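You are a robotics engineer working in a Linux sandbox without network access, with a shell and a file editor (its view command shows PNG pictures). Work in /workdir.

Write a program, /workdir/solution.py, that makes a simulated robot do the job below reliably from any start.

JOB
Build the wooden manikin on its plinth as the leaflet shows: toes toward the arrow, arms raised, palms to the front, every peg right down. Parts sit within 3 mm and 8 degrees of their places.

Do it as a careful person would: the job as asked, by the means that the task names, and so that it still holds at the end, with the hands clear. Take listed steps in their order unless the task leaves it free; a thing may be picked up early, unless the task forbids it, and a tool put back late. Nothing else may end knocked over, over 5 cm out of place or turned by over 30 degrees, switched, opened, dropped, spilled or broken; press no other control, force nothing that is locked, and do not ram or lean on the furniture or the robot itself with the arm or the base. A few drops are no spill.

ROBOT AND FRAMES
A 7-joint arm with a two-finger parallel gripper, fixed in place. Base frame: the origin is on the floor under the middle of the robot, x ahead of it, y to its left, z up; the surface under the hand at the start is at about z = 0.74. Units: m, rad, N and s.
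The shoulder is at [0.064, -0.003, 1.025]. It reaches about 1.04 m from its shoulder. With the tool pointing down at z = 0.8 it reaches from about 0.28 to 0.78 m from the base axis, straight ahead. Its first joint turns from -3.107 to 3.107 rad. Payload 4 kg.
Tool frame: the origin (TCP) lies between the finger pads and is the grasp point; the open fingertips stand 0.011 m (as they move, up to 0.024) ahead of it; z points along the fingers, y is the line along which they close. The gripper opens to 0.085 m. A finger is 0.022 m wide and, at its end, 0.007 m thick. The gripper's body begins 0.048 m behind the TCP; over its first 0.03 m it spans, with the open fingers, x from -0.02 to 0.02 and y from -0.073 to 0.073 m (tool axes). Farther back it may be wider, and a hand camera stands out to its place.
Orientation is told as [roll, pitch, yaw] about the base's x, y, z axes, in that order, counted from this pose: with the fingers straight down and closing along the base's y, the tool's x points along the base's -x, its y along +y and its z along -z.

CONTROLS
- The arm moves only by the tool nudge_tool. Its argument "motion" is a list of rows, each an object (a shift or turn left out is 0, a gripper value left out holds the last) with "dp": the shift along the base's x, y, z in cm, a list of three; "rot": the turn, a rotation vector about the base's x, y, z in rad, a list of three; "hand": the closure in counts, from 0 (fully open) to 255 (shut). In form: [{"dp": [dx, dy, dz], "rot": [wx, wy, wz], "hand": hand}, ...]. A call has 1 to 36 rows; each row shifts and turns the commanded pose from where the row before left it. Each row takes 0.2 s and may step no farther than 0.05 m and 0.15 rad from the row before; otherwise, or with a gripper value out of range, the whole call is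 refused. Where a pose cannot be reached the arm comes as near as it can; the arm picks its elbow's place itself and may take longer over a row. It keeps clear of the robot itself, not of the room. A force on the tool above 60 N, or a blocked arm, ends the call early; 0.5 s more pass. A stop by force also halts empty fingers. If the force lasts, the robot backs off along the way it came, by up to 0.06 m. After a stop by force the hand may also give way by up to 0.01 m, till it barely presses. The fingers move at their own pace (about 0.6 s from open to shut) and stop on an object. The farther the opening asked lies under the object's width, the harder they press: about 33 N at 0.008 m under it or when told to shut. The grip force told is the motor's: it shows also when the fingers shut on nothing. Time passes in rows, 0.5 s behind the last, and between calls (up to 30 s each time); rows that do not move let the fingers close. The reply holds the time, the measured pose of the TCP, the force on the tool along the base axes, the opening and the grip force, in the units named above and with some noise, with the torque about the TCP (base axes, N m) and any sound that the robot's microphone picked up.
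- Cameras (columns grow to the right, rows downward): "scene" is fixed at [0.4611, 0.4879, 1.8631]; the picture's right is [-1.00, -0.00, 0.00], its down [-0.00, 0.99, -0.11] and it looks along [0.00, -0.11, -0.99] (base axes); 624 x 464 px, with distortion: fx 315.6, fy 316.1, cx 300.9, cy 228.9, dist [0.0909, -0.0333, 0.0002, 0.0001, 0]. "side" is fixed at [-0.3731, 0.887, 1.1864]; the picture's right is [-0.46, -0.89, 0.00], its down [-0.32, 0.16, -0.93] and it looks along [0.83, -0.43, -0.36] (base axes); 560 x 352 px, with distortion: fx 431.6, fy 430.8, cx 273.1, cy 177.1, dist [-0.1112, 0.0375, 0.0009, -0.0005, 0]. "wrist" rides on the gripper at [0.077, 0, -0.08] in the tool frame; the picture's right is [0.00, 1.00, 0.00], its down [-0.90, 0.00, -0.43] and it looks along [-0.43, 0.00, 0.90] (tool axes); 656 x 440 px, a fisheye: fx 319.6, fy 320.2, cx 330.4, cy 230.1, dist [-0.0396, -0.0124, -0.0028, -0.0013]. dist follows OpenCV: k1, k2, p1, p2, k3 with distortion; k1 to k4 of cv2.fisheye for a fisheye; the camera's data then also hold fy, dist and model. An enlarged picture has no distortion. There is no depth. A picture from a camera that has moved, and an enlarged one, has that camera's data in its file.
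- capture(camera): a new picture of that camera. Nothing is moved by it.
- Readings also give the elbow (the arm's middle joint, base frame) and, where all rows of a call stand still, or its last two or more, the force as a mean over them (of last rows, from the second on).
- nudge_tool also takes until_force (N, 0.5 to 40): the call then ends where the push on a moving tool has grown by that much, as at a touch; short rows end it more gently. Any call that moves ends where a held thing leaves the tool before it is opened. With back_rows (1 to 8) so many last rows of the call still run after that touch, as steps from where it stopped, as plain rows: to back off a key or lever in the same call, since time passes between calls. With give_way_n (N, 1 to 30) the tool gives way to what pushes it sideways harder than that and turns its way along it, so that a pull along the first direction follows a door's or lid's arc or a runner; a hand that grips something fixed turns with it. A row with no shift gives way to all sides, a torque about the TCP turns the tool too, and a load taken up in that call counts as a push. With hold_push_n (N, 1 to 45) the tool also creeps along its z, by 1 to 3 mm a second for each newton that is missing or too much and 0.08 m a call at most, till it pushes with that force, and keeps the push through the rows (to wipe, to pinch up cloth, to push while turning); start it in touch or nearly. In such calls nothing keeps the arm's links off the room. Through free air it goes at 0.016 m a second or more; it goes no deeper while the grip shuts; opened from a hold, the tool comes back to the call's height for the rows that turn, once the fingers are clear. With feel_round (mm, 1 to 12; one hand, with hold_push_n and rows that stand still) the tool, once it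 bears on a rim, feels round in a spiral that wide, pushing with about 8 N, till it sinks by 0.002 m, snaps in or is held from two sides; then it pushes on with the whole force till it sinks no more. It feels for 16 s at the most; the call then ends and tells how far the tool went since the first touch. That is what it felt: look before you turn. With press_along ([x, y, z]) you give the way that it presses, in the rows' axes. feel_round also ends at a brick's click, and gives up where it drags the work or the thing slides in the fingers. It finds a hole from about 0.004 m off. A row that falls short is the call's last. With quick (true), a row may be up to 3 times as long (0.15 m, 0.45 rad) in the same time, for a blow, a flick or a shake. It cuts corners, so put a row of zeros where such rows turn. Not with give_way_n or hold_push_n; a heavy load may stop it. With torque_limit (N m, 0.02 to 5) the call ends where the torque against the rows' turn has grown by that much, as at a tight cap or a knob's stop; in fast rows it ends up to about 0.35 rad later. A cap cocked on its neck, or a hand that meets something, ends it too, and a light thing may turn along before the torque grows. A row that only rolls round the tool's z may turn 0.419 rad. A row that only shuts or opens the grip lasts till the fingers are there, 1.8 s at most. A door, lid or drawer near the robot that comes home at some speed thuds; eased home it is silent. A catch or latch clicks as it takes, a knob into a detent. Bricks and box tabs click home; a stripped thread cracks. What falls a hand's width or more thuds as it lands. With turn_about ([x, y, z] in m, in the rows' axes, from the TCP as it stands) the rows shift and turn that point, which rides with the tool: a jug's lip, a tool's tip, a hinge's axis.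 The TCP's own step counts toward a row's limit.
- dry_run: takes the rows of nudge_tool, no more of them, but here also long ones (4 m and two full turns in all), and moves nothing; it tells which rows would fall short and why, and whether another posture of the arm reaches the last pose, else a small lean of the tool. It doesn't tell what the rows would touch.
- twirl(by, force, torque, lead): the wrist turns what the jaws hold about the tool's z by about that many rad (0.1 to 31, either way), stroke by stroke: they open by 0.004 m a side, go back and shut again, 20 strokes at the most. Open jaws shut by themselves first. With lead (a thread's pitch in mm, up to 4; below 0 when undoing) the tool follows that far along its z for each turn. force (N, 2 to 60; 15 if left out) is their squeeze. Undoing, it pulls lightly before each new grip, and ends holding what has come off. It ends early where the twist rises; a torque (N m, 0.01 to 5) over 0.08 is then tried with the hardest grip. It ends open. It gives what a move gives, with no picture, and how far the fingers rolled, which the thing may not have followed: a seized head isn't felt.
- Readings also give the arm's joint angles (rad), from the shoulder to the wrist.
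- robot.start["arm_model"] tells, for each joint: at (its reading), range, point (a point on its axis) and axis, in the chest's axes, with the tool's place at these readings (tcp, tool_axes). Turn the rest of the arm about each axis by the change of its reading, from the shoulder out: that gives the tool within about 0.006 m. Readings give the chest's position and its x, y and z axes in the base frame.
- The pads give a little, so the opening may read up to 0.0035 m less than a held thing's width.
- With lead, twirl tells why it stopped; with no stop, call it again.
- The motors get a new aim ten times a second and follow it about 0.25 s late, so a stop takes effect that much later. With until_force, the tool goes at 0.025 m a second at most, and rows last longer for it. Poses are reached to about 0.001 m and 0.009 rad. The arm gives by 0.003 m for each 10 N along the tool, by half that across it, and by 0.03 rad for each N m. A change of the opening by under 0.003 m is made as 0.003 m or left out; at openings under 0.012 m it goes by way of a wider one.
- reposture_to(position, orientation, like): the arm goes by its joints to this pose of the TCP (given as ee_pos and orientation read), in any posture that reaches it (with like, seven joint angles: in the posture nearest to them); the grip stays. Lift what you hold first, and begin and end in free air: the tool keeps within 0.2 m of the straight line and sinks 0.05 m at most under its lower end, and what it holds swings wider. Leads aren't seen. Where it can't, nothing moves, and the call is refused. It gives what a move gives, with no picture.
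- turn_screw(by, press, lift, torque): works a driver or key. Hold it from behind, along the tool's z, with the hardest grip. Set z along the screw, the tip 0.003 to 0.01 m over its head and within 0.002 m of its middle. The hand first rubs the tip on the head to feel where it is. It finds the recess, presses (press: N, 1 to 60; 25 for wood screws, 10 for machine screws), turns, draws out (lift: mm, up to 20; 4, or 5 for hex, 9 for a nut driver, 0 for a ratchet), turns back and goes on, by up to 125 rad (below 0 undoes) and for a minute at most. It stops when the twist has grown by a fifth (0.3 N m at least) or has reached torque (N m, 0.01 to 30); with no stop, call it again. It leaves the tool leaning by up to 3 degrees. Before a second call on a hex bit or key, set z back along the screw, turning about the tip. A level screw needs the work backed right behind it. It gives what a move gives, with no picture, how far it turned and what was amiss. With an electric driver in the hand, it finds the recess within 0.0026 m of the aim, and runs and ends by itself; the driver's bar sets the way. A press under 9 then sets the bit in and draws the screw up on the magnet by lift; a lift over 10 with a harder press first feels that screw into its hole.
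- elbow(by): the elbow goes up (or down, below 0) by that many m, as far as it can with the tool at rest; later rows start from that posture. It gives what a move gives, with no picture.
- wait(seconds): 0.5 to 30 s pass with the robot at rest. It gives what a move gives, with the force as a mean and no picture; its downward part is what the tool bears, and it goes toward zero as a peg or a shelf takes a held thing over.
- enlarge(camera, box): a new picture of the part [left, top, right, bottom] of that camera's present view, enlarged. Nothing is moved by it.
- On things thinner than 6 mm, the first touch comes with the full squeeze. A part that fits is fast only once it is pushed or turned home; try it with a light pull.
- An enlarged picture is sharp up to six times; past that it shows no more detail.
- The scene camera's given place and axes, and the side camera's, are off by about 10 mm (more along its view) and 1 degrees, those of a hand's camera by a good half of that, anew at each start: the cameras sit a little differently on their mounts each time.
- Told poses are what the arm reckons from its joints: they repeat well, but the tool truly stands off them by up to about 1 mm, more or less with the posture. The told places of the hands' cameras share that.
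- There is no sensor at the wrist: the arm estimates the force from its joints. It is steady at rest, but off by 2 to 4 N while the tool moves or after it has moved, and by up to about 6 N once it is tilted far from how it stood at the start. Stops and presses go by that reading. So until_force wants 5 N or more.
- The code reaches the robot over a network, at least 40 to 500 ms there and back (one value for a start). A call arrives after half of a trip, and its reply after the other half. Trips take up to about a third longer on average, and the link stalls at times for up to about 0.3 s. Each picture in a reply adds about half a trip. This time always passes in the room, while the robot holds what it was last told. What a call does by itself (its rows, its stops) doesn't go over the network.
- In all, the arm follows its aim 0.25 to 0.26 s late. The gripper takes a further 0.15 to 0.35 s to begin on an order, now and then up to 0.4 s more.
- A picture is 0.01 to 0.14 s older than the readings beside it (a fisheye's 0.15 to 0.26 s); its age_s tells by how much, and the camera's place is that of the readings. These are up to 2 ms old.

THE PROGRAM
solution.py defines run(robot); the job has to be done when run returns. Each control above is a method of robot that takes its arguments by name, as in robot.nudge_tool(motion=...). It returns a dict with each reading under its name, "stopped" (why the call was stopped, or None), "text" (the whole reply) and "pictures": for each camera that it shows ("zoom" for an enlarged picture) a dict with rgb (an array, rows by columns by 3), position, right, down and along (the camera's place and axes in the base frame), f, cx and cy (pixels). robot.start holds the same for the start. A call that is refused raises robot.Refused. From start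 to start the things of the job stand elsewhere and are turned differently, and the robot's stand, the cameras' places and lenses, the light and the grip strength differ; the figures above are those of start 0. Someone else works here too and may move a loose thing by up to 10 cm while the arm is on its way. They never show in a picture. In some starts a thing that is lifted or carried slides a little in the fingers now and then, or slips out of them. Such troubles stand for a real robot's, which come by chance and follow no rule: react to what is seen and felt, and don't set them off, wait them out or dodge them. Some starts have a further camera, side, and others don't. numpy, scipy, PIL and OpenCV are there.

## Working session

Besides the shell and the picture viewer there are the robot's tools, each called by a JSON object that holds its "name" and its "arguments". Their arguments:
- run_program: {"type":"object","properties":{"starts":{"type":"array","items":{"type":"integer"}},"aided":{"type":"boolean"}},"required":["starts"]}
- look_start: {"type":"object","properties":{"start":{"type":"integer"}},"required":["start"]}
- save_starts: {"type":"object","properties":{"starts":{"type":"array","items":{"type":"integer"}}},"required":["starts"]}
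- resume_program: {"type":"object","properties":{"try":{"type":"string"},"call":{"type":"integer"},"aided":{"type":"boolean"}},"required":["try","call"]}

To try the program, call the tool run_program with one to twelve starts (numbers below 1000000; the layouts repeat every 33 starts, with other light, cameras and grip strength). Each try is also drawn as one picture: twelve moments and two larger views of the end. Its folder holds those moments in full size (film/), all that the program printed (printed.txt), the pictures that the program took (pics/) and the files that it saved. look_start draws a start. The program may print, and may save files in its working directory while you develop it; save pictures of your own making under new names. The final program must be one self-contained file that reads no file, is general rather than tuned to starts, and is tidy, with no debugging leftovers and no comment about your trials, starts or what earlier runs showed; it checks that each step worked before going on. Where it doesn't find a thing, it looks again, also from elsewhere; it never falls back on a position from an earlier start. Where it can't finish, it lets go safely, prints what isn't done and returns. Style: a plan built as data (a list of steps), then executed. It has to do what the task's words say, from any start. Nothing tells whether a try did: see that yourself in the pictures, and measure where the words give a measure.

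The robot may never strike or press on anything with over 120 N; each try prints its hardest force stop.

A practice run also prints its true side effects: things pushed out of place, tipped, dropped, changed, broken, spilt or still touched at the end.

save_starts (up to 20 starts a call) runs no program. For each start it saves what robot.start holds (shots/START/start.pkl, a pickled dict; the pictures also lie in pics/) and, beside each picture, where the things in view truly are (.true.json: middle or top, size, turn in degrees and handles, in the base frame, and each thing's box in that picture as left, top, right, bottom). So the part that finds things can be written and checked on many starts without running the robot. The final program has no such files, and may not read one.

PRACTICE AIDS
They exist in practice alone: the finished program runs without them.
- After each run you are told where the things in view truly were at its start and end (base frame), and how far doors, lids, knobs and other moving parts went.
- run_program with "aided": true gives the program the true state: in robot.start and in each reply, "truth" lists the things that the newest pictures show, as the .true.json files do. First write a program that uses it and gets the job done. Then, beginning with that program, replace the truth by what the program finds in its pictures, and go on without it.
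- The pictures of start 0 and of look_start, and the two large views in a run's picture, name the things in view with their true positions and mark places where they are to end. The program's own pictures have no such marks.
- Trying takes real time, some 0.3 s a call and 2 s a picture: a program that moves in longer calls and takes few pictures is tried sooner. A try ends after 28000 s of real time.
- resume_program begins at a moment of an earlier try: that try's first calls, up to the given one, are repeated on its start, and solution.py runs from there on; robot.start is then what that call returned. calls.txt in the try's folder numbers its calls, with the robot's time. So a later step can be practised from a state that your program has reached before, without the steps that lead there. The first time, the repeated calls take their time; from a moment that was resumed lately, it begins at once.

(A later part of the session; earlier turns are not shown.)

```bash
cd /workdir; cat > tmp/t.py <<'E'
import json,glob,collections,pickle,sys,numpy as np
by=collections.defaultdict(list)
for s in range(32):
    seen={}
    for f in glob.glob(f'shots/{s}/pics/*.true.json'):
        for t in json.load(open(f))['things']:
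            seen[(t['name'],tuple(t['centre']))]=t
    st=pickle.load(open(f'shots/{s}/start.pkl','rb'))
    print(s,len(seen),list(st['pictures']),st['ee_pos'],st['orientation'],st['chest position'],st['pictures']['wrist']['rgb'].shape,st['pictures']['wrist']['f'],st['pictures']['scene']['rgb'].shape, 'rmax %.2f rmin %.2f'%(max(np.hypot(*t['centre'][:2]) for t in seen.values()),min(np.hypot(*t['centre'][:2]) for t in seen.values())))
    for k,t in seen.items(): by[t['name']].append((s,t))
for n,l in by.items():
    c=collections.defaultdict(list)
    for s,t in l: c[(t['centre'][2],t['tilt'])].append(s)
    print(n,{k:(v if len(v)<8 else len(v)) for k,v in c.items()})
E
python3 tmp/t.py
```

```text
0 16 ['scene', 'wrist', 'side'] [0.3208, 0.3297, 0.9867] [0.0, 0.0, 0.0] [0.0001, -0.0, 1.0249] (440, 656, 3) 319.6 (464, 624, 3) rmax 0.87 rmin 0.45
1 16 ['scene', 'wrist', 'side'] [0.4597, 0.0992, 1.0472] [0.0, 0.0, 0.002] [0.0, -0.0001, 1.0248] (440, 656, 3) 319.6 (464, 624, 3) rmax 0.82 rmin 0.38
2 16 ['scene', 'wrist', 'side'] [0.5094, 0.0422, 1.0632] [0.0, 0.0, 0.0] [-0.0, -0.0002, 1.0249] (440, 656, 3) 319.6 (464, 624, 3) rmax 0.79 rmin 0.41
3 16 ['scene', 'wrist', 'side'] [0.384, -0.302, 1.0147] [0.0, 0.0, 0.0] [-0.0, 0.0, 1.0247] (440, 656, 3) 319.6 (464, 624, 3) rmax 0.79 rmin 0.36
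4 16 ['scene', 'wrist', 'side'] [0.5184, 0.1352, 1.0197] [0.0, 0.0, 0.0] [-0.0, -0.0, 1.0248] (440, 656, 3) 319.6 (464, 624, 3) rmax 0.83 rmin 0.34
5 16 ['scene', 'wrist', 'side'] [0.3047, 0.3439, 1.075] [0.0, 0.0, 0.0] [-0.0001, 0.0, 1.0247] (440, 656, 3) 319.6 (464, 624, 3) rmax 0.74 rmin 0.29
6 16 ['scene', 'wrist', 'side'] [0.3404, 0.3853, 1.0314] [0.004, 0.0, 0.0] [-0.0, 0.0001, 1.0248] (440, 656, 3) 319.6 (464, 624, 3) rmax 0.82 rmin 0.41
7 16 ['scene', 'wrist', 'side'] [0.5079, 0.0692, 1.0544] [0.0, 0.002, 0.002] [0.0, 0.0, 1.0246] (440, 656, 3) 319.6 (464, 624, 3) rmax 0.75 rmin 0.37
8 16 ['scene', 'wrist', 'side'] [0.5021, -0.0065, 1.0525] [-0.004, 0.0, 0.004] [0.0001, 0.0001, 1.0249] (440, 656, 3) 319.6 (464, 624, 3) rmax 0.77 rmin 0.37
9 16 ['scene', 'wrist', 'side'] [0.5424, -0.0335, 1.017] [0.0, 0.001, 0.002] [-0.0, -0.0002, 1.0246] (440, 656, 3) 319.6 (464, 624, 3) rmax 0.84 rmin 0.45
10 16 ['scene', 'wrist', 'side'] [0.1562, 0.3953, 0.987] [0.0, 0.0, 0.0] [-0.0, -0.0001, 1.0249] (440, 656, 3) 319.6 (464, 624, 3) rmax 0.89 rmin 0.47
11 16 ['scene', 'wrist', 'side'] [0.4559, 0.0596, 1.0852] [0.0, 0.0, 0.0] [0.0, -0.0, 1.025] (440, 656, 3) 319.6 (464, 624, 3) rmax 0.81 rmin 0.35
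12 16 ['scene', 'wrist', 'side'] [0.2331, 0.3966, 1.0184] [-0.002, 0.002, 0.0] [-0.0001, 0.0, 1.0248] (440, 656, 3) 319.6 (464, 624, 3) rmax 0.84 rmin 0.45
13 16 ['scene', 'wrist', 'side'] [0.1928, 0.4174, 1.0781] [0.002, 0.0, 0.002] [0.0, 0.0001, 1.0248] (440, 656, 3) 319.6 (464, 624, 3) rmax 0.80 rmin 0.43
14 16 ['scene', 'wrist', 'side'] [0.1623, 0.4111, 1.0539] [0.0, 0.0, 0.0] [0.0001, -0.0002, 1.025] (440, 656, 3) 319.6 (464, 624, 3) rmax 0.89 rmin 0.51
15 16 ['scene', 'wrist', 'side'] [0.0097, 0.3766, 1.0773] [0.0, 0.002, 0.002] [-0.0, 0.0, 1.0248] (440, 656, 3) 319.6 (464, 624, 3) rmax 0.82 rmin 0.43
16 16 ['scene', 'wrist', 'side'] [0.481, 0.2524, 1.0149] [0.0, 0.0, 0.002] [-0.0, -0.0001, 1.0249] (440, 656, 3) 319.6 (464, 624, 3) rmax 0.72 rmin 0.39
17 16 ['scene', 'wrist', 'side'] [0.4253, 0.1136, 1.036] [0.0, 0.0, 0.0] [-0.0, 0.0001, 1.0247] (440, 656, 3) 319.6 (464, 624, 3) rmax 0.90 rmin 0.45
18 16 ['scene', 'wrist', 'side'] [0.4568, 0.0502, 1.0731] [0.0, 0.0, 0.0] [-0.0001, 0.0001, 1.0249] (440, 656, 3) 319.6 (464, 624, 3) rmax 0.87 rmin 0.39
19 16 ['scene', 'wrist', 'side'] [0.5054, 0.2708, 0.9854] [0.0, 0.0, 0.0] [0.0002, 0.0, 1.0247] (440, 656, 3) 319.6 (464, 624, 3) rmax 0.80 rmin 0.41
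20 16 ['scene', 'wrist', 'side'] [0.4348, 0.1493, 1.0865] [0.0, 0.0, 0.0] [0.0001, -0.0001, 1.0247] (440, 656, 3) 319.6 (464, 624, 3) rmax 0.77 rmin 0.34
21 16 ['scene', 'wrist', 'side'] [0.3269, 0.3449, 1.0176] [0.0, -0.002, 0.002] [-0.0, 0.0, 1.025] (440, 656, 3) 319.6 (464, 624, 3) rmax 0.90 rmin 0.40
22 16 ['scene', 'wrist', 'side'] [0.4633, 0.2133, 1.0429] [0.0, 0.0, 0.0] [0.0001, 0.0, 1.0249] (440, 656, 3) 319.6 (464, 624, 3) rmax 0.77 rmin 0.36
23 16 ['scene', 'wrist', 'side'] [0.2207, 0.3872, 1.011] [0.0, 0.0, 0.0] [0.0, 0.0001, 1.0249] (440, 656, 3) 319.6 (464, 624, 3) rmax 0.82 rmin 0.41
24 16 ['scene', 'wrist', 'side'] [0.4908, 0.0608, 1.0031] [0.0, 0.0, 0.0] [0.0, -0.0003, 1.0247] (440, 656, 3) 319.6 (464, 624, 3) rmax 0.78 rmin 0.38
25 16 ['scene', 'wrist', 'side'] [0.3622, 0.2838, 1.0443] [0.0, -0.002, 0.0] [0.0002, -0.0, 1.0248] (440, 656, 3) 319.6 (464, 624, 3) rmax 0.80 rmin 0.37
26 16 ['scene', 'wrist', 'side'] [0.0484, 0.4569, 1.0427] [0.0, -0.002, 0.002] [-0.0001, -0.0002, 1.0249] (440, 656, 3) 319.6 (464, 624, 3) rmax 0.81 rmin 0.36
27 16 ['scene', 'wrist', 'side'] [0.3332, -0.3164, 1.0647] [0.0, 0.0, 0.0] [-0.0, -0.0, 1.0247] (440, 656, 3) 319.6 (464, 624, 3) rmax 0.71 rmin 0.37
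28 16 ['scene', 'wrist', 'side'] [0.4027, 0.1438, 1.0128] [0.0, 0.0, 0.002] [0.0001, 0.0001, 1.0249] (440, 656, 3) 319.6 (464, 624, 3) rmax 0.85 rmin 0.43
29 16 ['scene', 'wrist', 'side'] [0.388, 0.1988, 0.9818] [0.0, 0.0, 0.0] [0.0002, 0.0, 1.0248] (440, 656, 3) 319.6 (464, 624, 3) rmax 0.87 rmin 0.41
30 16 ['scene', 'wrist', 'side'] [0.311, 0.3392, 1.0421] [0.002, 0.0, 0.001] [0.0001, 0.0, 1.0249] (440, 656, 3) 319.6 (464, 624, 3) rmax 0.88 rmin 0.51
31 16 ['scene', 'wrist', 'side'] [0.4563, 0.0544, 1.05] [0.0, 0.0, 0.002] [-0.0, 0.0001, 1.0247] (440, 656, 3) 319.6 (464, 624, 3) rmax 0.93 rmin 0.54
weighted plinth {(0.75, 0): 32}
manikin hips {(0.772, 9): [0], (0.77, 0): 30, (0.757, 95): [17]}
manikin chest {(0.775, 0): 27, (0.766, 56): [1], (0.756, 78): [14, 15, 26], (0.781, 0): [30]}
manikin head {(0.771, 0): 31, (0.771, 8): [18]}
manikin foot {(0.754, 16): 57, (0.749, 90): [6, 12, 21, 30, 31], (0.762, 13): [16], (0.765, 0): [16]}
manikin shin {(0.784, 0): 64}
manikin thigh {(0.752, 87): 56, (0.751, 87): [6, 8, 12, 28, 29], (0.755, 99): [17], (0.756, 100): [21], (0.755, 100): [23]}
manikin upper arm {(0.766, 1): 52, (0.747, 27): [0, 5, 6, 16, 17, 18, 20], (0.76, 22): [11, 13, 28], (0.754, 143): [14], (0.758, 4): [27]}
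manikin forearm {(0.769, 0): 62, (0.748, 91): [22], (0.748, 90): [30]}
manikin hand {(0.764, 0): 62, (0.746, 92): [24, 30]}
```

```bash
cd /workdir; cat > solution.py <<'E'
import numpy as np, cv2, time, os
def run(robot):
    s=robot.start
    print(s.keys())
    print(s.get('truth'))
    print([m for m in dir(robot) if not m.startswith('_')])
    t=time.time()
    r=robot.enlarge(camera='scene',box=[320,230,570,420])
    print(time.time()-t, r['text'], {k:(v.shape if k=='rgb' else v) for k,v in r['pictures']['zoom'].items()})
    r=robot.enlarge(camera='scene',box=[130,120,430,400])
    r=robot.enlarge(camera='side',box=[0,80,280,350])
    r=robot.enlarge(camera='wrist',box=[160,170,400,330])
    print(r['text'], {k:(v.shape if k=='rgb' else v) for k,v in r['pictures']['zoom'].items()})
    r=robot.enlarge(camera='wrist',box=[160,190,260,290])
    print(r['text'], {k:(v.shape if k=='rgb' else v) for k,v in r['pictures']['zoom'].items()})
    t=time.time()
    r=robot.nudge_tool(motion=[{'dp':[0,3,0]}]*10)
    print(time.time()-t, r['text'], r.keys(), r['pictures'].keys())
    r=robot.dry_run(motion=[{'dp':[60,0,0]}])
    print(r)
    r=robot.capture(camera='wrist')
    print(r['text'])
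    print(os.getcwd())
E
```

```text
(no output)
```

{"name": "run_program", "arguments": {"starts": [3], "aided": true}}

```text
start 3: the program ran to its end; ended at 4 s after 8 calls; force stops 0; side effects: none; picture: runs/004_start3/film.png
truly, at the start (base frame, m): weighted plinth middle [0.505, -0.092, 0.75], turned 167.0 degrees; manikin hips middle [0.631, -0.037, 0.77], turned -173.0 degrees; manikin chest middle [0.464, -0.52, 0.775], turned 2.0 degrees; manikin head middle [0.336, -0.199, 0.771], turned 152.0 degrees; manikin foot middle [0.312, 0.285, 0.754], turned -109.0 degrees; manikin shin middle [0.4, 0.18, 0.784], turned -87.0 degrees; manikin thigh middle [0.329, 0.237, 0.752], turned 40.0 degrees; manikin upper arm middle [0.47, -0.29, 0.766], turned 90.0 degrees; manikin forearm middle [0.34, -0.382, 0.769], turned 34.0 degrees; manikin hand middle [0.48, 0.006, 0.764], turned -126.0 degrees; manikin foot middle [0.355, -0.071, 0.754], turned -159.0 degrees; manikin shin middle [0.404, 0.12, 0.784], turned -87.0 degrees; manikin thigh middle [0.511, 0.336, 0.752], turned -56.0 degrees; manikin upper arm middle [0.47, -0.431, 0.766], turned -90.0 degrees; manikin forearm middle [0.719, -0.226, 0.769], turned 108.0 degrees; manikin hand middle [0.6, -0.518, 0.764], turned 130.0 degrees
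truly, at the end (base frame, m): weighted plinth middle [0.505, -0.092, 0.75], turned 167.0 degrees; manikin hips middle [0.631, -0.037, 0.77], turned -173.0 degrees; manikin chest middle [0.464, -0.52, 0.775], turned 2.0 degrees; manikin head middle [0.336, -0.199, 0.771], turned 152.0 degrees; manikin foot middle [0.312, 0.285, 0.754], turned -109.0 degrees; manikin shin middle [0.4, 0.18, 0.784], turned -87.0 degrees; manikin thigh middle [0.329, 0.237, 0.752], turned 40.0 degrees; manikin upper arm middle [0.47, -0.29, 0.766], turned 90.0 degrees; manikin forearm middle [0.34, -0.382, 0.769], turned 34.0 degrees; manikin hand middle [0.48, 0.006, 0.764], turned -126.0 degrees; manikin foot middle [0.355, -0.071, 0.754], turned -159.0 degrees; manikin shin middle [0.404, 0.12, 0.784], turned -87.0 degrees; manikin thigh middle [0.511, 0.336, 0.752], turned -56.0 degrees; manikin upper arm middle [0.47, -0.431, 0.766], turned -90.0 degrees; manikin forearm middle [0.719, -0.226, 0.769], turned 108.0 degrees; manikin hand middle [0.6, -0.518, 0.764], turned 130.0 degrees
s end (1 is at the shoulder); short by 0.255 m and 0.0 rad; no clear posture reaches the last pose from here)', 'truth': [{'name': 'weighted plinth', 'centre': [0.505, -0.092, 0.75], 'size': [0.14, 0.105, 0.02], 'yaw': 167.0, 'tilt': 0, 'foot_top_z': [0.74, 0.76]}, {'name': 'manikin hips', 'centre': [0.631, -0.037, 0.77], 'size': [0.059, 0.037, 0.059], 'yaw': -173.0, 'tilt': 0, 'foot_top_z': [0.74, 0.799]}, {'name': 'manikin chest', 'centre': [0.464, -0.52, 0.775], 'size': [0.087, 0.036, 0.069], 'yaw': 2.0, 'tilt': 0, 'foot_top_z': [0.74, 0.809]}, {'name': 'manikin head', 'centre': [0.336, -0.199, 0.771], 'size': [0.034, 0.034, 0.062], 'yaw': 152.0, 'tilt': 0, 'foot_top_z': [0.74, 0.802]}, {'name': 'manikin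 foot', 'centre': [0.312, 0.285, 0.754], 'size': [0.021, 0.051, 0.037], 'yaw': -109.0, 'tilt': 16, 'foot_top_z': [0.729, 0.779]}, {'name': 'manikin shin', 'centre': [0.4, 0.18, 0.784], 'size': [0.018, 0.018, 0.075], 'yaw': -87.0, 'tilt': 0, 'foot_top_z': [0.747, 0.822]}, {'name': 'manikin thigh', 'centre': [0.329, 0.237, 0.752], 'size': [0.024, 0.024, 0.077], 'yaw': 40.0, 'tilt': 87, 'foot_top_z': [0.737, 0.766]}, {'name': 'manikin upper arm', 'centre': [0.47, -0.29, 0.766], 'size': [0.069, 0.018, 0.039], 'yaw': 90.0, 'tilt': 1, 'foot_top_z': [0.746, 0.786]}, {'name': 'manikin forearm', 'centre': [0.34, -0.382, 0.769], 'size': [0.015, 0.015, 0.057], 'yaw': 34.0, 'tilt': 0, 'foot_top_z': [0.74, 0.797]}, {'name': 'manikin hand', 'centre': [0.48, 0.006, 0.764], 'size': [0.022, 0.012, 0.047], 'yaw': -126.0, 'tilt': 0, 'foot_top_z': [0.74, 0.787]}, {'name': 'manikin foot', 'centre': [0.355, -0.071, 0.754], 'size': [0.021, 0.051, 0.037], 'yaw': -159.0, 'tilt': 16, 'foot_top_z': [0.729, 0.779]}, {'name': 'manikin shin', 'centre': [0.404, 0.12, 0.784], 'size': [0.018, 0.018, 0.075], 'yaw': -87.0, 'tilt': 0, 'foot_top_z': [0.747, 0.822]}, {'name': 'manikin thigh', 'centre': [0.511, 0.336, 0.752], 'size': [0.024, 0.024, 0.077], 'yaw': -56.0, 'tilt': 87, 'foot_top_z': [0.737, 0.766]}, {'name': 'manikin upper arm', 'centre': [0.47, -0.431, 0.766], 'size': [0.069, 0.018, 0.039], 'yaw': -90.0, 'tilt': 1, 'foot_top_z': [0.746, 0.786]}, {'name': 'manikin forearm', 'centre': [0.719, -0.226, 0.769], 'size': [0.015, 0.015, 0.057], 'yaw': 108.0, 'tilt': 0, 'foot_top_z': [0.74, 0.797]}, {'name': 'manikin hand', 'centre': [0.6, -0.518, 0.764], 'size': [0.022, 0.012, 0.047], 'yaw': 130.0, 'tilt': 0, 'foot_top_z': [0.74, 0.787]}], 'pictures': {}}
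taken
/workdir/runs/004_start3
```

```bash
cd /workdir/runs/004_start3; ls -R . | head -60; cat calls.txt; cut -c1-900 printed.txt
```

```text
.:
calls.txt
film
film.png
pics
printed.txt
solution.py

./film:
00_0s.png
01_0s.png
02_0s.png
03_0s.png
04_0s.png
05_0s.png
06_4s.png
07_4s.png
08_4s.png
09_4s.png
10_4s.png
11_4s.png

./pics:
000_scene.json
000_scene.png
000_side.json
000_side.png
000_wrist.json
000_wrist.png
001_zoom.json
001_zoom.png
002_zoom.json
002_zoom.png
003_zoom.json
003_zoom.png
004_zoom.json
004_zoom.png
005_zoom.json
005_zoom.png
008_wrist.json
008_wrist.png
1 0.1 s enlarge
2 0.2 s enlarge
3 0.3 s enlarge
4 0.4 s enlarge
5 0.5 s enlarge
6 3.7 s nudge_tool
7 3.7 s dry_run
8 3.8 s capture
dict_keys(['stopped', 'text', 't', 'ee_pos', 'orientation', 'wrist_force', 'torque', 'opening', 'grasp_force', 'joint angles', 'elbow', 'chest position', 'chest axes', 'truth', 'pictures', 'arm_model'])
[{'name': 'weighted plinth', 'centre': [0.505, -0.092, 0.75], 'size': [0.14, 0.105, 0.02], 'yaw': 167.0, 'tilt': 0, 'foot_top_z': [0.74, 0.76]}, {'name': 'manikin hips', 'centre': [0.631, -0.037, 0.77], 'size': [0.059, 0.037, 0.059], 'yaw': -173.0, 'tilt': 0, 'foot_top_z': [0.74, 0.799]}, {'name': 'manikin chest', 'centre': [0.464, -0.52, 0.775], 'size': [0.087, 0.036, 0.069], 'yaw': 2.0, 'tilt': 0, 'foot_top_z': [0.74, 0.809]}, {'name': 'manikin head', 'centre': [0.336, -0.199, 0.771], 'size': [0.034, 0.034, 0.062], 'yaw': 152.0, 'tilt': 0, 'foot_top_z': [0.74, 0.802]}, {'name': 'manikin foot', 'centre': [0.312, 0.285, 0.754], 'size': [0.021, 0.051, 0.037], 'yaw': -109.0, 'tilt': 16, 'foot_top_z': [0.729, 0.779]}, {'name': 'manikin shin', 'centre': [0.4, 0.18, 0.784], 'size': [0.018, 0.018, 0.075], 'yaw': -87.0, 'tilt': 0, 'foot_top_z': [0.747, 0.822]}, {'name': 'manikin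 thigh', 'centre
['Refused', 'start']
1.0993804931640625 2.46 times; it has an f, cx and cy of its own {'position': array([ 0.7004, -0.2346,  1.8092]), 'right': array([0.5755, 0.8178, 0.    ]), 'down': array([ 0.7812, -0.5498, -0.2957]), 'along': array([-0.2419,  0.1702, -0.9553]), 'f': 1066.6, 'cx': -32.3, 'cy': -2.6, 'age_s': 0.028, 'rgb': (458, 624, 3)}
2.39 times; it has an f, cx and cy of its own {'position': array([ 0.3065, -0.3017,  1.095 ]), 'right': array([ 6.e-04,  1.e+00, -0.e+00]), 'down': array([ 9.027e-01, -5.000e-04,  4.302e-01]), 'along': array([ 4.302e-01, -3.000e-04, -9.027e-01]), 'f': 764.4, 'cx': 479.6, 'cy': 269.4, 'age_s': 0.178, 'rgb': (656, 656, 3)}
5.33 times; it has an f, cx and cy of its own {'position': array([ 0.3065, -0.3017,  1.095 ]), 'right': array([ 5.e-04,  1.e+00, -1.e-04]), 'down': array([ 9.028e-01, -4.000e-04,  4.302e-01]), 'along': array([ 4.302e-01, -3.000e-04, -9.028e-01]), 'f': 1703.3, 'cx': 1037.9, 'cy': 266.5, 'age_s': 0.178, 'rgb': (656, 656, 3)}
1.6002991199493408 t: 3.7
ee_pos: [0.384, -0.0013, 1.0146]
orientation: [0.0, -0.002, -0.002]
wrist_force: [-0.9, 0.3, 0.5]
torque: [0.04, -0.02, -0.14]
opening: 0.0852
grasp_force: 0.1
joint angles: [0.611, 0.077, 0.672, 1.901, -0.051, 1.18, -3.063]
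elbow: [0.0929, 0.0151, 1.444]
joints allow a turn about the tool's z of: [0.0, -6.109]
chest position: [-0.0, 0.0, 1.0247]
chest axes: [[1.0, 0.0, 0.0], [0.0, 1.0, 0.0], [0.0, 0.0, 1.0]] dict_keys(['stopped', 'text', 't', 'ee_pos', 'orientation', 'wrist_force', 'torque', 'opening', 'grasp_force', 'joint angles', 'elbow', "joints allow a turn about the tool's z of", 'chest position', 'chest axes', 'truth', 'pictures']) dict_keys([])
{'stopped': None, 'text': 'would fall short: row 1 (row 1: joint 7 at its end (1 is at the shoulder); short by 0.255 m and 0.0 rad; no clear posture reaches the last pose from here)', 'would fall short': 'row 1 (row 1: joint 7 at its end (1 is at the shoulder); short by 0.255 m and 0.0 rad; no clear posture reaches the last pose from here)', 'truth': [{'name': 'weighted plinth', 'centre': [0.505, -0.092, 0.75], 'size': [0.14, 0.105, 0.02], 'yaw': 167.0, 'tilt': 0, 'foot_top_z': [0.74, 0.76]}, {'name': 'manikin hips', 'centre': [0.631, -0.037, 0.77], 'size': [0.059, 0.037, 0.059], 'yaw': -173.0, 'tilt': 0, 'foot_top_z': [0.74, 0.799]}, {'name': 'manikin chest', 'centre': [0.464, -0.52, 0.775], 'size': [0.087, 0.036, 0.069], 'yaw': 2.0, 'tilt': 0, 'foot_top_z': [0.74, 0.809]}, {'name': 'manikin head', 'centre': [0.336, -0.199, 0.771], 'size': [0.034, 0.034, 0.062], 'yaw': 152.0, 'tilt': 0,
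taken
/workdir/runs/004_start3
```

View /workdir/runs/004_start3/pics/001_zoom.png

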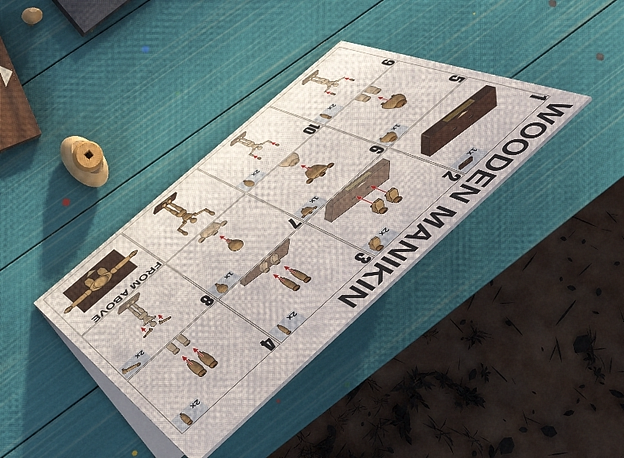

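View /workdir/runs/004_start3/pics/005_zoom.png

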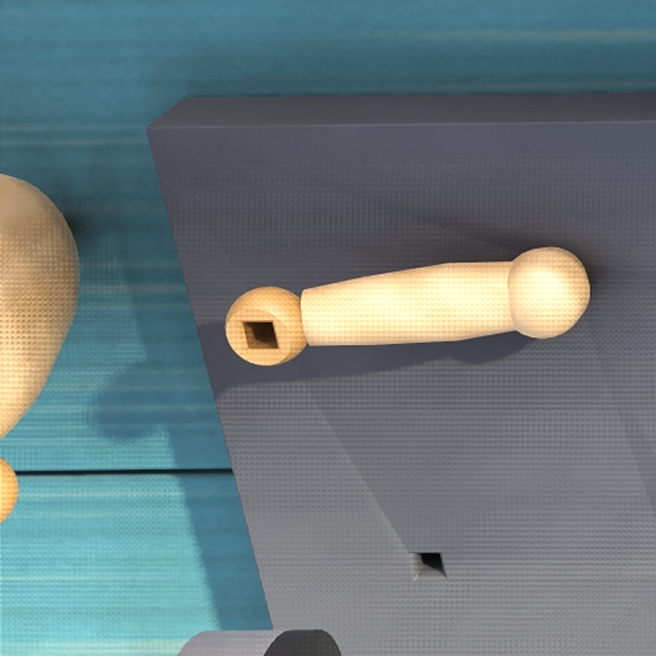

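View /workdir/runs/004_start3/film.png

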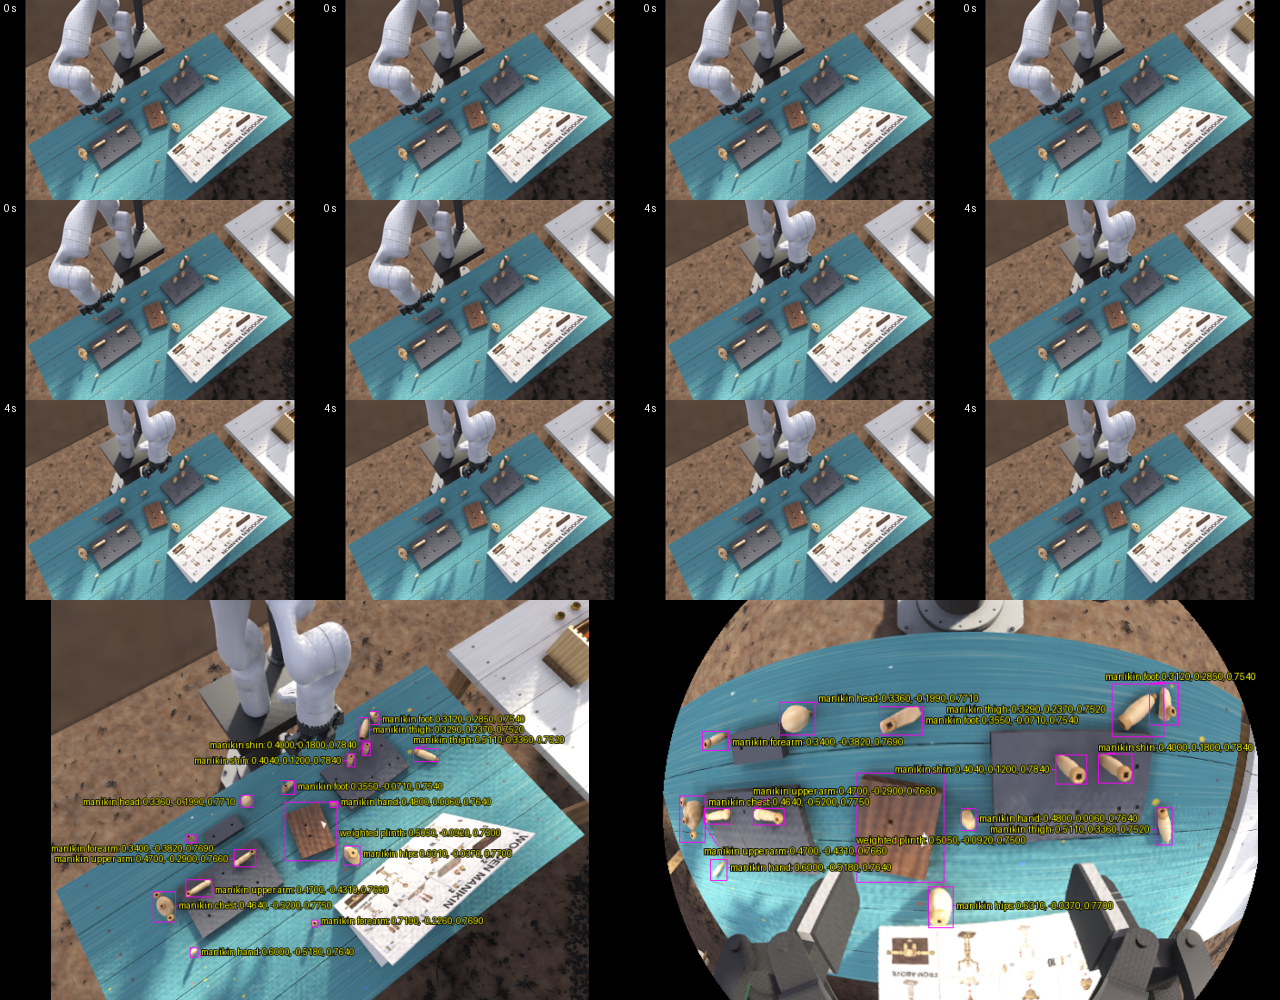

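```bash
mkdir -p /workdir/dev; cd /workdir/dev; cat > base.py <<'E'
import numpy as np, cv2, pickle, time
from scipy.spatial.transform import Rotation as Rot
R0=np.diag([-1.,1.,-1.])
def rv(v): return Rot.from_rotvec(v).as_matrix()
def logR(R): return Rot.from_matrix(R).as_rotvec()
def Rz(a): return rv([0,0,a])
def unit(v): v=np.asarray(v,float); return v/np.linalg.norm(v)
def ori2R(o): return Rot.from_euler('xyz',o).as_matrix()@R0
def R2ori(R): return Rot.from_matrix(R@R0.T).as_euler('xyz')
CAMP=np.array([.077,0,-.08])
class Kin:
    def __init__(s,start):
        m=start['arm_model']; s.q0=np.array(m['at']); s.rng=np.array(m['range']); 
        C=np.array(start['chest axes']).T; c=np.array(start['chest position'])
        s.pt=np.array(m['point'])@C.T+c; s.ax=np.array(m['axis'])@C.T; s.ax/=np.linalg.norm(s.ax,axis=1)[:,None]
        s.p0=C@np.array(m['tcp'])+c; s.R0=Rot.from_matrix(C@np.array(m['tool_axes']).T).as_matrix()
    def fk(s,q,full=False):
        R=np.eye(3); t=np.zeros(3); P=[];A=[]
        for i in range(7):
            P.append(R@s.pt[i]+t); A.append(R@s.ax[i])
            Q=rv(s.ax[i]*(q[i]-s.q0[i])); t=t+R@(s.pt[i]-Q@s.pt[i]); R=R@Q
        p=R@s.p0+t; Rt=R@s.R0
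        return (p,Rt,np.array(P),np.array(A)) if full else (p,Rt)
    def ik(s,p,R,q,it=80):
        q=np.array(q,float)
        for k in range(it):
            pp,RR,P,A=s.fk(q,True)
            e=np.r_[p-pp,logR(R@RR.T)*.3]
            if np.linalg.norm(e)<1e-4: return q
            J=np.vstack([np.cross(A,pp-P).T,A.T*.3])
            d=J.T@np.linalg.solve(J@J.T+1e-4*np.eye(6),e)
            d*=min(1,.3/np.abs(d).max())
            q=np.clip(q+d,s.rng[:,0]+.03,s.rng[:,1]-.03)
        return None
class Arm:
    def __init__(s,robot):
        s.r=robot; s.kin=Kin(robot.start); s.take(robot.start); s.n=0
    def take(s,r):
        s.last=r
        if 'ee_pos' in r:
            s.p=np.array(r['ee_pos']); s.R=ori2R(r['orientation']); s.q=np.array(r['joint angles'])
        return r
    def rows(s,p,R,step=.04,rs=.12):
        d=np.asarray(p)-s.p; w=logR(R@s.R.T)
        n=max(1,int(np.ceil(max(np.linalg.norm(d)/step,np.linalg.norm(w)/rs))))
        return [{'dp':list(d/n*100),'rot':list(w/n)} for _ in range(n)]
    def go(s,p,R=None,step=.04,rs=.12,**k):
        R=s.R if R is None else R
        rows=s.rows(p,R,step,rs)
        while rows:
            r=s.take(s.r.nudge_tool(motion=rows[:36],**k)); rows=rows[36:]
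            if r['stopped']: print('stopped',r['stopped']); break
        return r
    def hand(s,h):
        return s.take(s.r.nudge_tool(motion=[{'hand':h}]))
    def repo(s,p,R,like=None):
        k={} if like is None else {'like':list(map(float,like))}
        return s.take(s.r.reposture_to(position=list(map(float,p)),orientation=list(map(float,R2ori(R))),**k))
def project(pic,X):
    X=np.atleast_2d(X)-pic['position']
    c=np.stack([X@pic['right'],X@pic['down'],X@pic['along']],-1)
    f=pic['f']; fy=pic.get('fy',f); m=pic.get('model')
    if m=='fisheye':
        r=np.hypot(c[:,0],c[:,1]); th=np.arctan2(r,c[:,2]); k=pic['dist']; t2=th*th
        d=th*(1+t2*(k[0]+t2*(k[1]+t2*(k[2]+t2*k[3]))))/np.maximum(r,1e-9)
        x,y=c[:,0]*d,c[:,1]*d
    else:
        x,y=c[:,0]/c[:,2],c[:,1]/c[:,2]
        if m=='radial':
            k1,k2,p1,p2,k3=pic['dist']; r2=x*x+y*y; g=1+r2*(k1+r2*(k2+r2*k3))
            x,y=x*g+2*p1*x*y+p2*(r2+2*x*x),y*g+p1*(r2+2*y*y)+2*p2*x*y
    return np.stack([x*f+pic['cx'],y*fy+pic['cy']],-1)
def wristcam(start,p,R):
    w=start['pictures']['wrist']; Rs=ori2R(start['orientation']); Q=R@Rs.T
    d={k:w[k] for k in('f','fy','cx','cy','dist','model')}
    d['position']=p+Q@(w['position']-np.array(start['ee_pos']))
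    for k in('right','down','along'): d[k]=Q@w[k]
    return d
def lookpose(target,dirn,dist,up=None):
    """tool pose whose camera looks along dirn at target"""
    a=unit(dirn); 
    right=unit(np.cross([0,0,-1.],a)) if up is None else unit(up)
    if up is None: right=-right if False else right
    down=np.cross(a,right)
    Cw=np.stack([right,down,a],1)
    Ct=np.stack([[0,1,0],unit([-.9026,0,-.4304]),unit([-.4304,0,.9026])],1)
    R=Cw@Ct.T
    return np.asarray(target)-a*dist-R@CAMP,R
E
cat > /workdir/tmp/k.py <<'E'
import sys; sys.path.insert(0,'/workdir/dev')
from base import *
st=pickle.load(open('/workdir/shots/3/start.pkl','rb'))
k=Kin(st); print(k.fk(k.q0)); 
print(k.fk([0.611, 0.077, 0.672, 1.901, -0.051, 1.18, -3.063]))
np.set_printoptions(precision=4,suppress=True)
for s in (0,3,7,20):
    st=pickle.load(open(f'/workdir/shots/{s}/start.pkl','rb')); k=Kin(st)
    p,R,P,A=k.fk(np.zeros(7),True); print(p,R,P,A,sep='\n')
st=pickle.load(open('/workdir/shots/3/start.pkl','rb'))
def ray(pic,u):
    d=(u[0]-pic['cx'])/pic['f']*np.array(pic['right'])+(u[1]-pic['cy'])/pic['f']*np.array(pic['down'])+np.array(pic['along']); return d
import json
z=json.load(open('/workdir/runs/004_start3/pics/001_zoom.json'))
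for u in[(35,301),(337,42)]:
    d=ray(z,u); print(np.array(z['position'])+d*(0.74-z['position'][2])/d[2])
for h in (.9,.95,1.0):
  for u in[(187,457),(592,97)]:
    d=ray(z,u); print(h,np.array(z['position'])+d*(h-z['position'][2])/d[2])
E
python3 /workdir/tmp/k.py
```

```text
(array([ 0.38393966, -0.3017768 ,  1.0145    ]), array([[-9.99999500e-01,  8.00059716e-04,  5.99899724e-04],
       [ 7.99939684e-04,  9.99999660e-01, -2.00299908e-04],
       [-6.00059772e-04, -1.99819924e-04, -9.99999800e-01]]))
(array([ 0.3841666 , -0.00120517,  1.0145395 ]), array([[-9.99999592e-01,  4.11176175e-04,  8.04909322e-04],
       [ 4.10598938e-04,  9.99999659e-01, -7.17179874e-04],
       [-8.05203935e-04, -7.16849086e-04, -9.99999419e-01]]))
[0.06   0.0012 2.0695]
[[-1.      0.0004  0.0001]
 [-0.0004 -1.     -0.    ]
 [ 0.0001 -0.      1.    ]]
[[ 0.0601  0.      0.8965]
 [ 0.0601 -0.0053  1.0249]
 [ 0.0601 -0.0117  1.2352]
 [ 0.0601 -0.0053  1.4456]
 [ 0.06    0.001   1.6541]
 [ 0.06    0.0012  1.76  ]
 [ 0.06    0.0013  1.9275]]
[[ 0.      0.      1.    ]
 [-0.0004  1.      0.    ]
 [ 0.      0.     -1.    ]
 [-0.0003  1.      0.    ]
 [-0.      0.     -1.    ]
 [-0.0003  1.      0.    ]
 [-0.0001  0.     -1.    ]]
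[0.06   0.0013 2.0694]
[[-1.      0.     -0.0001]
 [-0.     -1.     -0.    ]
 [-0.0001 -0.      1.    ]]
[[ 0.06   -0.      0.8963]
 [ 0.06   -0.0053  1.0247]
 [ 0.06   -0.0118  1.2351]
 [ 0.06   -0.0054  1.4455]
 [ 0.06    0.001   1.654 ]
 [ 0.06    0.0012  1.7599]
 [ 0.06    0.0013  1.9273]]
[[ 0.      0.      1.    ]
 [ 0.0001  1.      0.    ]
 [ 0.      0.     -1.    ]
 [ 0.      1.      0.    ]
 [ 0.      0.     -1.    ]
 [-0.0001  1.      0.    ]
 [ 0.0001  0.     -1.    ]]
[0.0601 0.0015 2.0692]
[[-1.     -0.0002  0.0001]
 [ 0.0002 -1.      0.    ]
 [ 0.0001  0.      1.    ]]
[[ 0.06   -0.      0.8962]
 [ 0.06   -0.0053  1.0246]
 [ 0.06   -0.0118  1.235 ]
 [ 0.0601 -0.0055  1.4454]
 [ 0.0601  0.001   1.6538]
 [ 0.0601  0.0012  1.7597]
 [ 0.0601  0.0014  1.9271]]
[[ 0.      0.      1.    ]
 [ 0.0002  1.      0.    ]
 [-0.0001 -0.0001 -1.    ]
 [ 0.0002  1.     -0.    ]
 [-0.     -0.0001 -1.    ]
 [ 0.0001  1.     -0.    ]
 [-0.0001 -0.     -1.    ]]
[0.0601 0.0013 2.0693]
[[-1.     -0.0004  0.    ]
 [ 0.0004 -1.      0.    ]
 [ 0.      0.      1.    ]]
[[ 0.0601 -0.0001  0.8963]
 [ 0.06   -0.0055  1.0247]
 [ 0.0601 -0.0118  1.2351]
 [ 0.0601 -0.0054  1.4455]
 [ 0.0601  0.001   1.654 ]
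 [ 0.0602  0.0011  1.7598]
 [ 0.0601  0.0012  1.9272]]
[[ 0.      0.      1.    ]
 [ 0.0003  1.      0.    ]
 [-0.     -0.     -1.    ]
 [ 0.0003  1.      0.    ]
 [-0.0001  0.     -1.    ]
 [ 0.0004  1.      0.0001]
 [-0.     -0.     -1.    ]]
[ 0.7177 -0.1674  0.74  ]
[0.6894 0.2409 0.74  ]
0.9 [ 0.8793 -0.1494  0.9   ]
0.9 [0.8557 0.3181 0.9   ]
0.95 [ 0.8695 -0.1541  0.95  ]
0.95 [0.8472 0.2877 0.95  ]
1.0 [ 0.8596 -0.1588  1.    ]
1.0 [0.8386 0.2573 1.    ]
```

```bash
cd /workdir; cat > solution.py <<'E'
import sys; sys.path.insert(0,'/workdir/dev')
from base import *
def zoom(A,X,size):
    cam=wristcam(A.r.start,A.p,A.R); u=project(cam,X)[0]; d=np.linalg.norm(X-cam['position'])
    h=size/2/d*cam['f']
    box=[int(max(0,u[0]-h)),int(max(0,u[1]-h)),int(min(656,u[0]+h)),int(min(440,u[1]+h))]
    r=A.r.enlarge(camera='wrist',box=box); return r['pictures']['zoom']
def look(A,X,dirn,dist):
    a=unit(dirn); right=unit(np.cross([0,0,1.],a))
    p,R=lookpose(X,a,dist,right)
    az=np.arctan2(p[1],p[0]-.06)
    q=A.kin.ik(p,R,[az,.3,0,1.7,0,1.1,1.57])
    if q is None: print('no ik',p); return False
    print('go',p.round(3),q.round(2))
    try:
        r=A.repo(p,R,q)
    except A.r.Refused as e:
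        print('refused',e); return False
    print(r['t'],r['stopped'],A.q)
    return True
def run(robot):
    A=Arm(robot)
    A.go(A.p+[0,0,.1])
    c=np.array([.775,.045,.87])
    if look(A,c,[1,.07,-.75],.42):
        robot.capture(camera='wrist')
        u=unit([-.07,1,0]); v=unit([.15,.01,.26])
        zoom(A,c,.45)
        for j in (1,0,-1):
            for i in (1.5,.5,-.5,-1.5):
                zoom(A,c+u*i*.1+v*(j*.085-.015),.135)
E
```

```text
(no output)
```

{"name": "run_program", "arguments": {"starts": [3]}}

```text
start 3: the program ran to its end; ended at 1 s after 1 calls; force stops 0; side effects: none; picture: runs/005_start3/film.png
truly, at the start (base frame, m): weighted plinth middle [0.505, -0.092, 0.75], turned 167.0 degrees; manikin hips middle [0.631, -0.037, 0.77], turned -173.0 degrees; manikin chest middle [0.464, -0.52, 0.775], turned 2.0 degrees; manikin head middle [0.336, -0.199, 0.771], turned 152.0 degrees; manikin foot middle [0.312, 0.285, 0.754], turned -109.0 degrees; manikin shin middle [0.4, 0.18, 0.784], turned -87.0 degrees; manikin thigh middle [0.329, 0.237, 0.752], turned 40.0 degrees; manikin upper arm middle [0.47, -0.29, 0.766], turned 90.0 degrees; manikin forearm middle [0.34, -0.382, 0.769], turned 34.0 degrees; manikin hand middle [0.48, 0.006, 0.764], turned -126.0 degrees; manikin foot middle [0.355, -0.071, 0.754], turned -159.0 degrees; manikin shin middle [0.404, 0.12, 0.784], turned -87.0 degrees; manikin thigh middle [0.511, 0.336, 0.752], turned -56.0 degrees; manikin upper arm middle [0.47, -0.431, 0.766], turned -90.0 degrees; manikin forearm middle [0.719, -0.226, 0.769], turned 108.0 degrees; manikin hand middle [0.6, -0.518, 0.764], turned 130.0 degrees
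truly, at the end (base frame, m): weighted plinth middle [0.505, -0.092, 0.75], turned 167.0 degrees; manikin hips middle [0.631, -0.037, 0.77], turned -173.0 degrees; manikin chest middle [0.464, -0.52, 0.775], turned 2.0 degrees; manikin head middle [0.336, -0.199, 0.771], turned 152.0 degrees; manikin foot middle [0.312, 0.285, 0.754], turned -109.0 degrees; manikin shin middle [0.4, 0.18, 0.784], turned -87.0 degrees; manikin thigh middle [0.329, 0.237, 0.752], turned 40.0 degrees; manikin upper arm middle [0.47, -0.29, 0.766], turned 90.0 degrees; manikin forearm middle [0.34, -0.382, 0.769], turned 34.0 degrees; manikin hand middle [0.48, 0.006, 0.764], turned -126.0 degrees; manikin foot middle [0.355, -0.071, 0.754], turned -159.0 degrees; manikin shin middle [0.404, 0.12, 0.784], turned -87.0 degrees; manikin thigh middle [0.511, 0.336, 0.752], turned -56.0 degrees; manikin upper arm middle [0.47, -0.431, 0.766], turned -90.0 degrees; manikin forearm middle [0.719, -0.226, 0.769], turned 108.0 degrees; manikin hand middle [0.6, -0.518, 0.764], turned 130.0 degrees
no ik [0.54463317 0.02887432 1.0865734 ]
```

```bash
cd /workdir; python3 - <<'E'
import re
s=open('dev/base.py').read()
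s=s.replace('''def rv(v): return Rot.from_rotvec(v).as_matrix()''','''def rv(v): return cv2.Rodrigues(np.asarray(v,float))[0]''')
s=s.replace('''class Arm:''','''    def solve(s,p,R,near=None):
        az=np.arctan2(p[1],p[0]-.06); best=None
        for q3 in (0,.7,-.7):
          for q5,q6 in((0,1.1),(1.5,1.2),(-1.5,1.2),(0,-.6)):
            for q7 in(0,2,-2):
                q=s.ik(p,R,[az+q3*.5,.5,q3,1.6,q5,q6,q7],40)
                if q is None: continue
                c=abs(q[2])+.2*abs(q[4])+(0 if near is None else .1*np.abs(q-near).sum())
                if best is None or c<best[0]: best=(c,q)
          if best: break
        return None if best is None else best[1]
class Arm:''')
open('dev/base.py','w').write(s)
s=open('solution.py').read()
s=s.replace("q=A.kin.ik(p,R,[az,.3,0,1.7,0,1.1,1.57])","q=A.kin.solve(p,R,A.q)")
open('solution.py','w').write(s)
E
```

```text
(no output)
```

{"name": "run_program", "arguments": {"starts": [3], "aided": true}}

```text
start 3: the program ran to its end; ended at 8 s after 16 calls; force stops 0; side effects: none; picture: runs/006_start3/film.png
truly, at the start (base frame, m): weighted plinth middle [0.505, -0.092, 0.75], turned 167.0 degrees; manikin hips middle [0.631, -0.037, 0.77], turned -173.0 degrees; manikin chest middle [0.464, -0.52, 0.775], turned 2.0 degrees; manikin head middle [0.336, -0.199, 0.771], turned 152.0 degrees; manikin foot middle [0.312, 0.285, 0.754], turned -109.0 degrees; manikin shin middle [0.4, 0.18, 0.784], turned -87.0 degrees; manikin thigh middle [0.329, 0.237, 0.752], turned 40.0 degrees; manikin upper arm middle [0.47, -0.29, 0.766], turned 90.0 degrees; manikin forearm middle [0.34, -0.382, 0.769], turned 34.0 degrees; manikin hand middle [0.48, 0.006, 0.764], turned -126.0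 degrees; manikin foot middle [0.355, -0.071, 0.754], turned -159.0 degrees; manikin shin middle [0.404, 0.12, 0.784], turned -87.0 degrees; manikin thigh middle [0.511, 0.336, 0.752], turned -56.0 degrees; manikin upper arm middle [0.47, -0.431, 0.766], turned -90.0 degrees; manikin forearm middle [0.719, -0.226, 0.769], turned 108.0 degrees; manikin hand middle [0.6, -0.518, 0.764], turned 130.0 degrees
truly, at the end (base frame, m): weighted plinth middle [0.505, -0.092, 0.75], turned 167.0 degrees; manikin hips middle [0.631, -0.037, 0.77], turned -173.0 degrees; manikin chest middle [0.464, -0.52, 0.775], turned 2.0 degrees; manikin head middle [0.336, -0.199, 0.771], turned 152.0 degrees; manikin foot middle [0.312, 0.285, 0.754], turned -109.0 degrees; manikin shin middle [0.4, 0.18, 0.784], turned -87.0 degrees; manikin thigh middle [0.329, 0.237, 0.752], turned 40.0 degrees; manikin upper arm middle [0.47, -0.29, 0.766], turned 90.0 degrees; manikin forearm middle [0.34, -0.382, 0.769], turned 34.0 degrees; manikin hand middle [0.48, 0.006, 0.764], turned -126.0 degrees; manikin foot middle [0.355, -0.071, 0.754], turned -159.0 degrees; manikin shin middle [0.404, 0.12, 0.784], turned -87.0 degrees; manikin thigh middle [0.511, 0.336, 0.752], turned -56.0 degrees; manikin upper arm middle [0.47, -0.431, 0.766], turned -90.0 degrees; manikin forearm middle [0.719, -0.226, 0.769], turned 108.0 degrees; manikin hand middle [0.6, -0.518, 0.764], turned 130.0 degrees
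go [0.545 0.029 1.087] [ 1.24  0.5   1.76  1.78 -0.82  1.11 -2.38]
6.9 None [ 1.239  0.494  1.761  1.777 -0.813  1.107 -2.386]
```

```bash
cd /workdir; cat > dev/mont.py <<'E'
import sys,cv2,numpy as np,glob
def mont(files,out,cols=4,size=480,rot=False,label=True):
    ims=[]
    for f in files:
        im=cv2.imread(f) if isinstance(f,str) else f
        if rot: im=im[::-1,::-1]
        s=size/max(im.shape[:2]); im=cv2.resize(im,None,fx=s,fy=s,interpolation=cv2.INTER_AREA)
        c=np.zeros((size,size,3),np.uint8); c[:im.shape[0],:im.shape[1]]=im[:size,:size]
        if label and isinstance(f,str): cv2.putText(c,f.split('/')[-1][:-4],(3,14),0,.5,(0,0,255),1)
        ims.append(c)
    while len(ims)%cols: ims.append(np.zeros_like(ims[0]))
    cv2.imwrite(out,np.vstack([np.hstack(ims[i:i+cols]) for i in range(0,len(ims),cols)]))
if __name__=='__main__':
    mont(sys.argv[4:],sys.argv[1],int(sys.argv[2]),abs(int(sys.argv[3])),int(sys.argv[3])<0)
E
python3 dev/mont.py tmp/a.png 2 -650 runs/006_start3/pics/003_wrist.png runs/006_start3/pics/004_zoom.png; python3 dev/mont.py tmp/b.png 4 -480 $(ls runs/006_start3/pics/*zoom.png | tail -12)
```

```text
[ WARN:0@0.013] global loadsave.cpp:275 findDecoder imread_('runs/006_start3/pics/003_wrist.png'): can't open/read file: check file path/integrity
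Traceback (most recent call last):
  File "/workdir/dev/mont.py", line 14, in <module>
    mont(sys.argv[4:],sys.argv[1],int(sys.argv[2]),abs(int(sys.argv[3])),int(sys.argv[3])<0)
    ~~~~^^^^^^^^^^^^^^^^^^^^^^^^^^^^^^^^^^^^^^^^^^^^^^^^^^^^^^^^^^^^^^^^^^^^^^^^^^^^^^^^^^^^
  File "/workdir/dev/mont.py", line 6, in mont
    if rot: im=im[::-1,::-1]
               ~~^^^^^^^^^^^
TypeError: 'NoneType' object is not subscriptable
```

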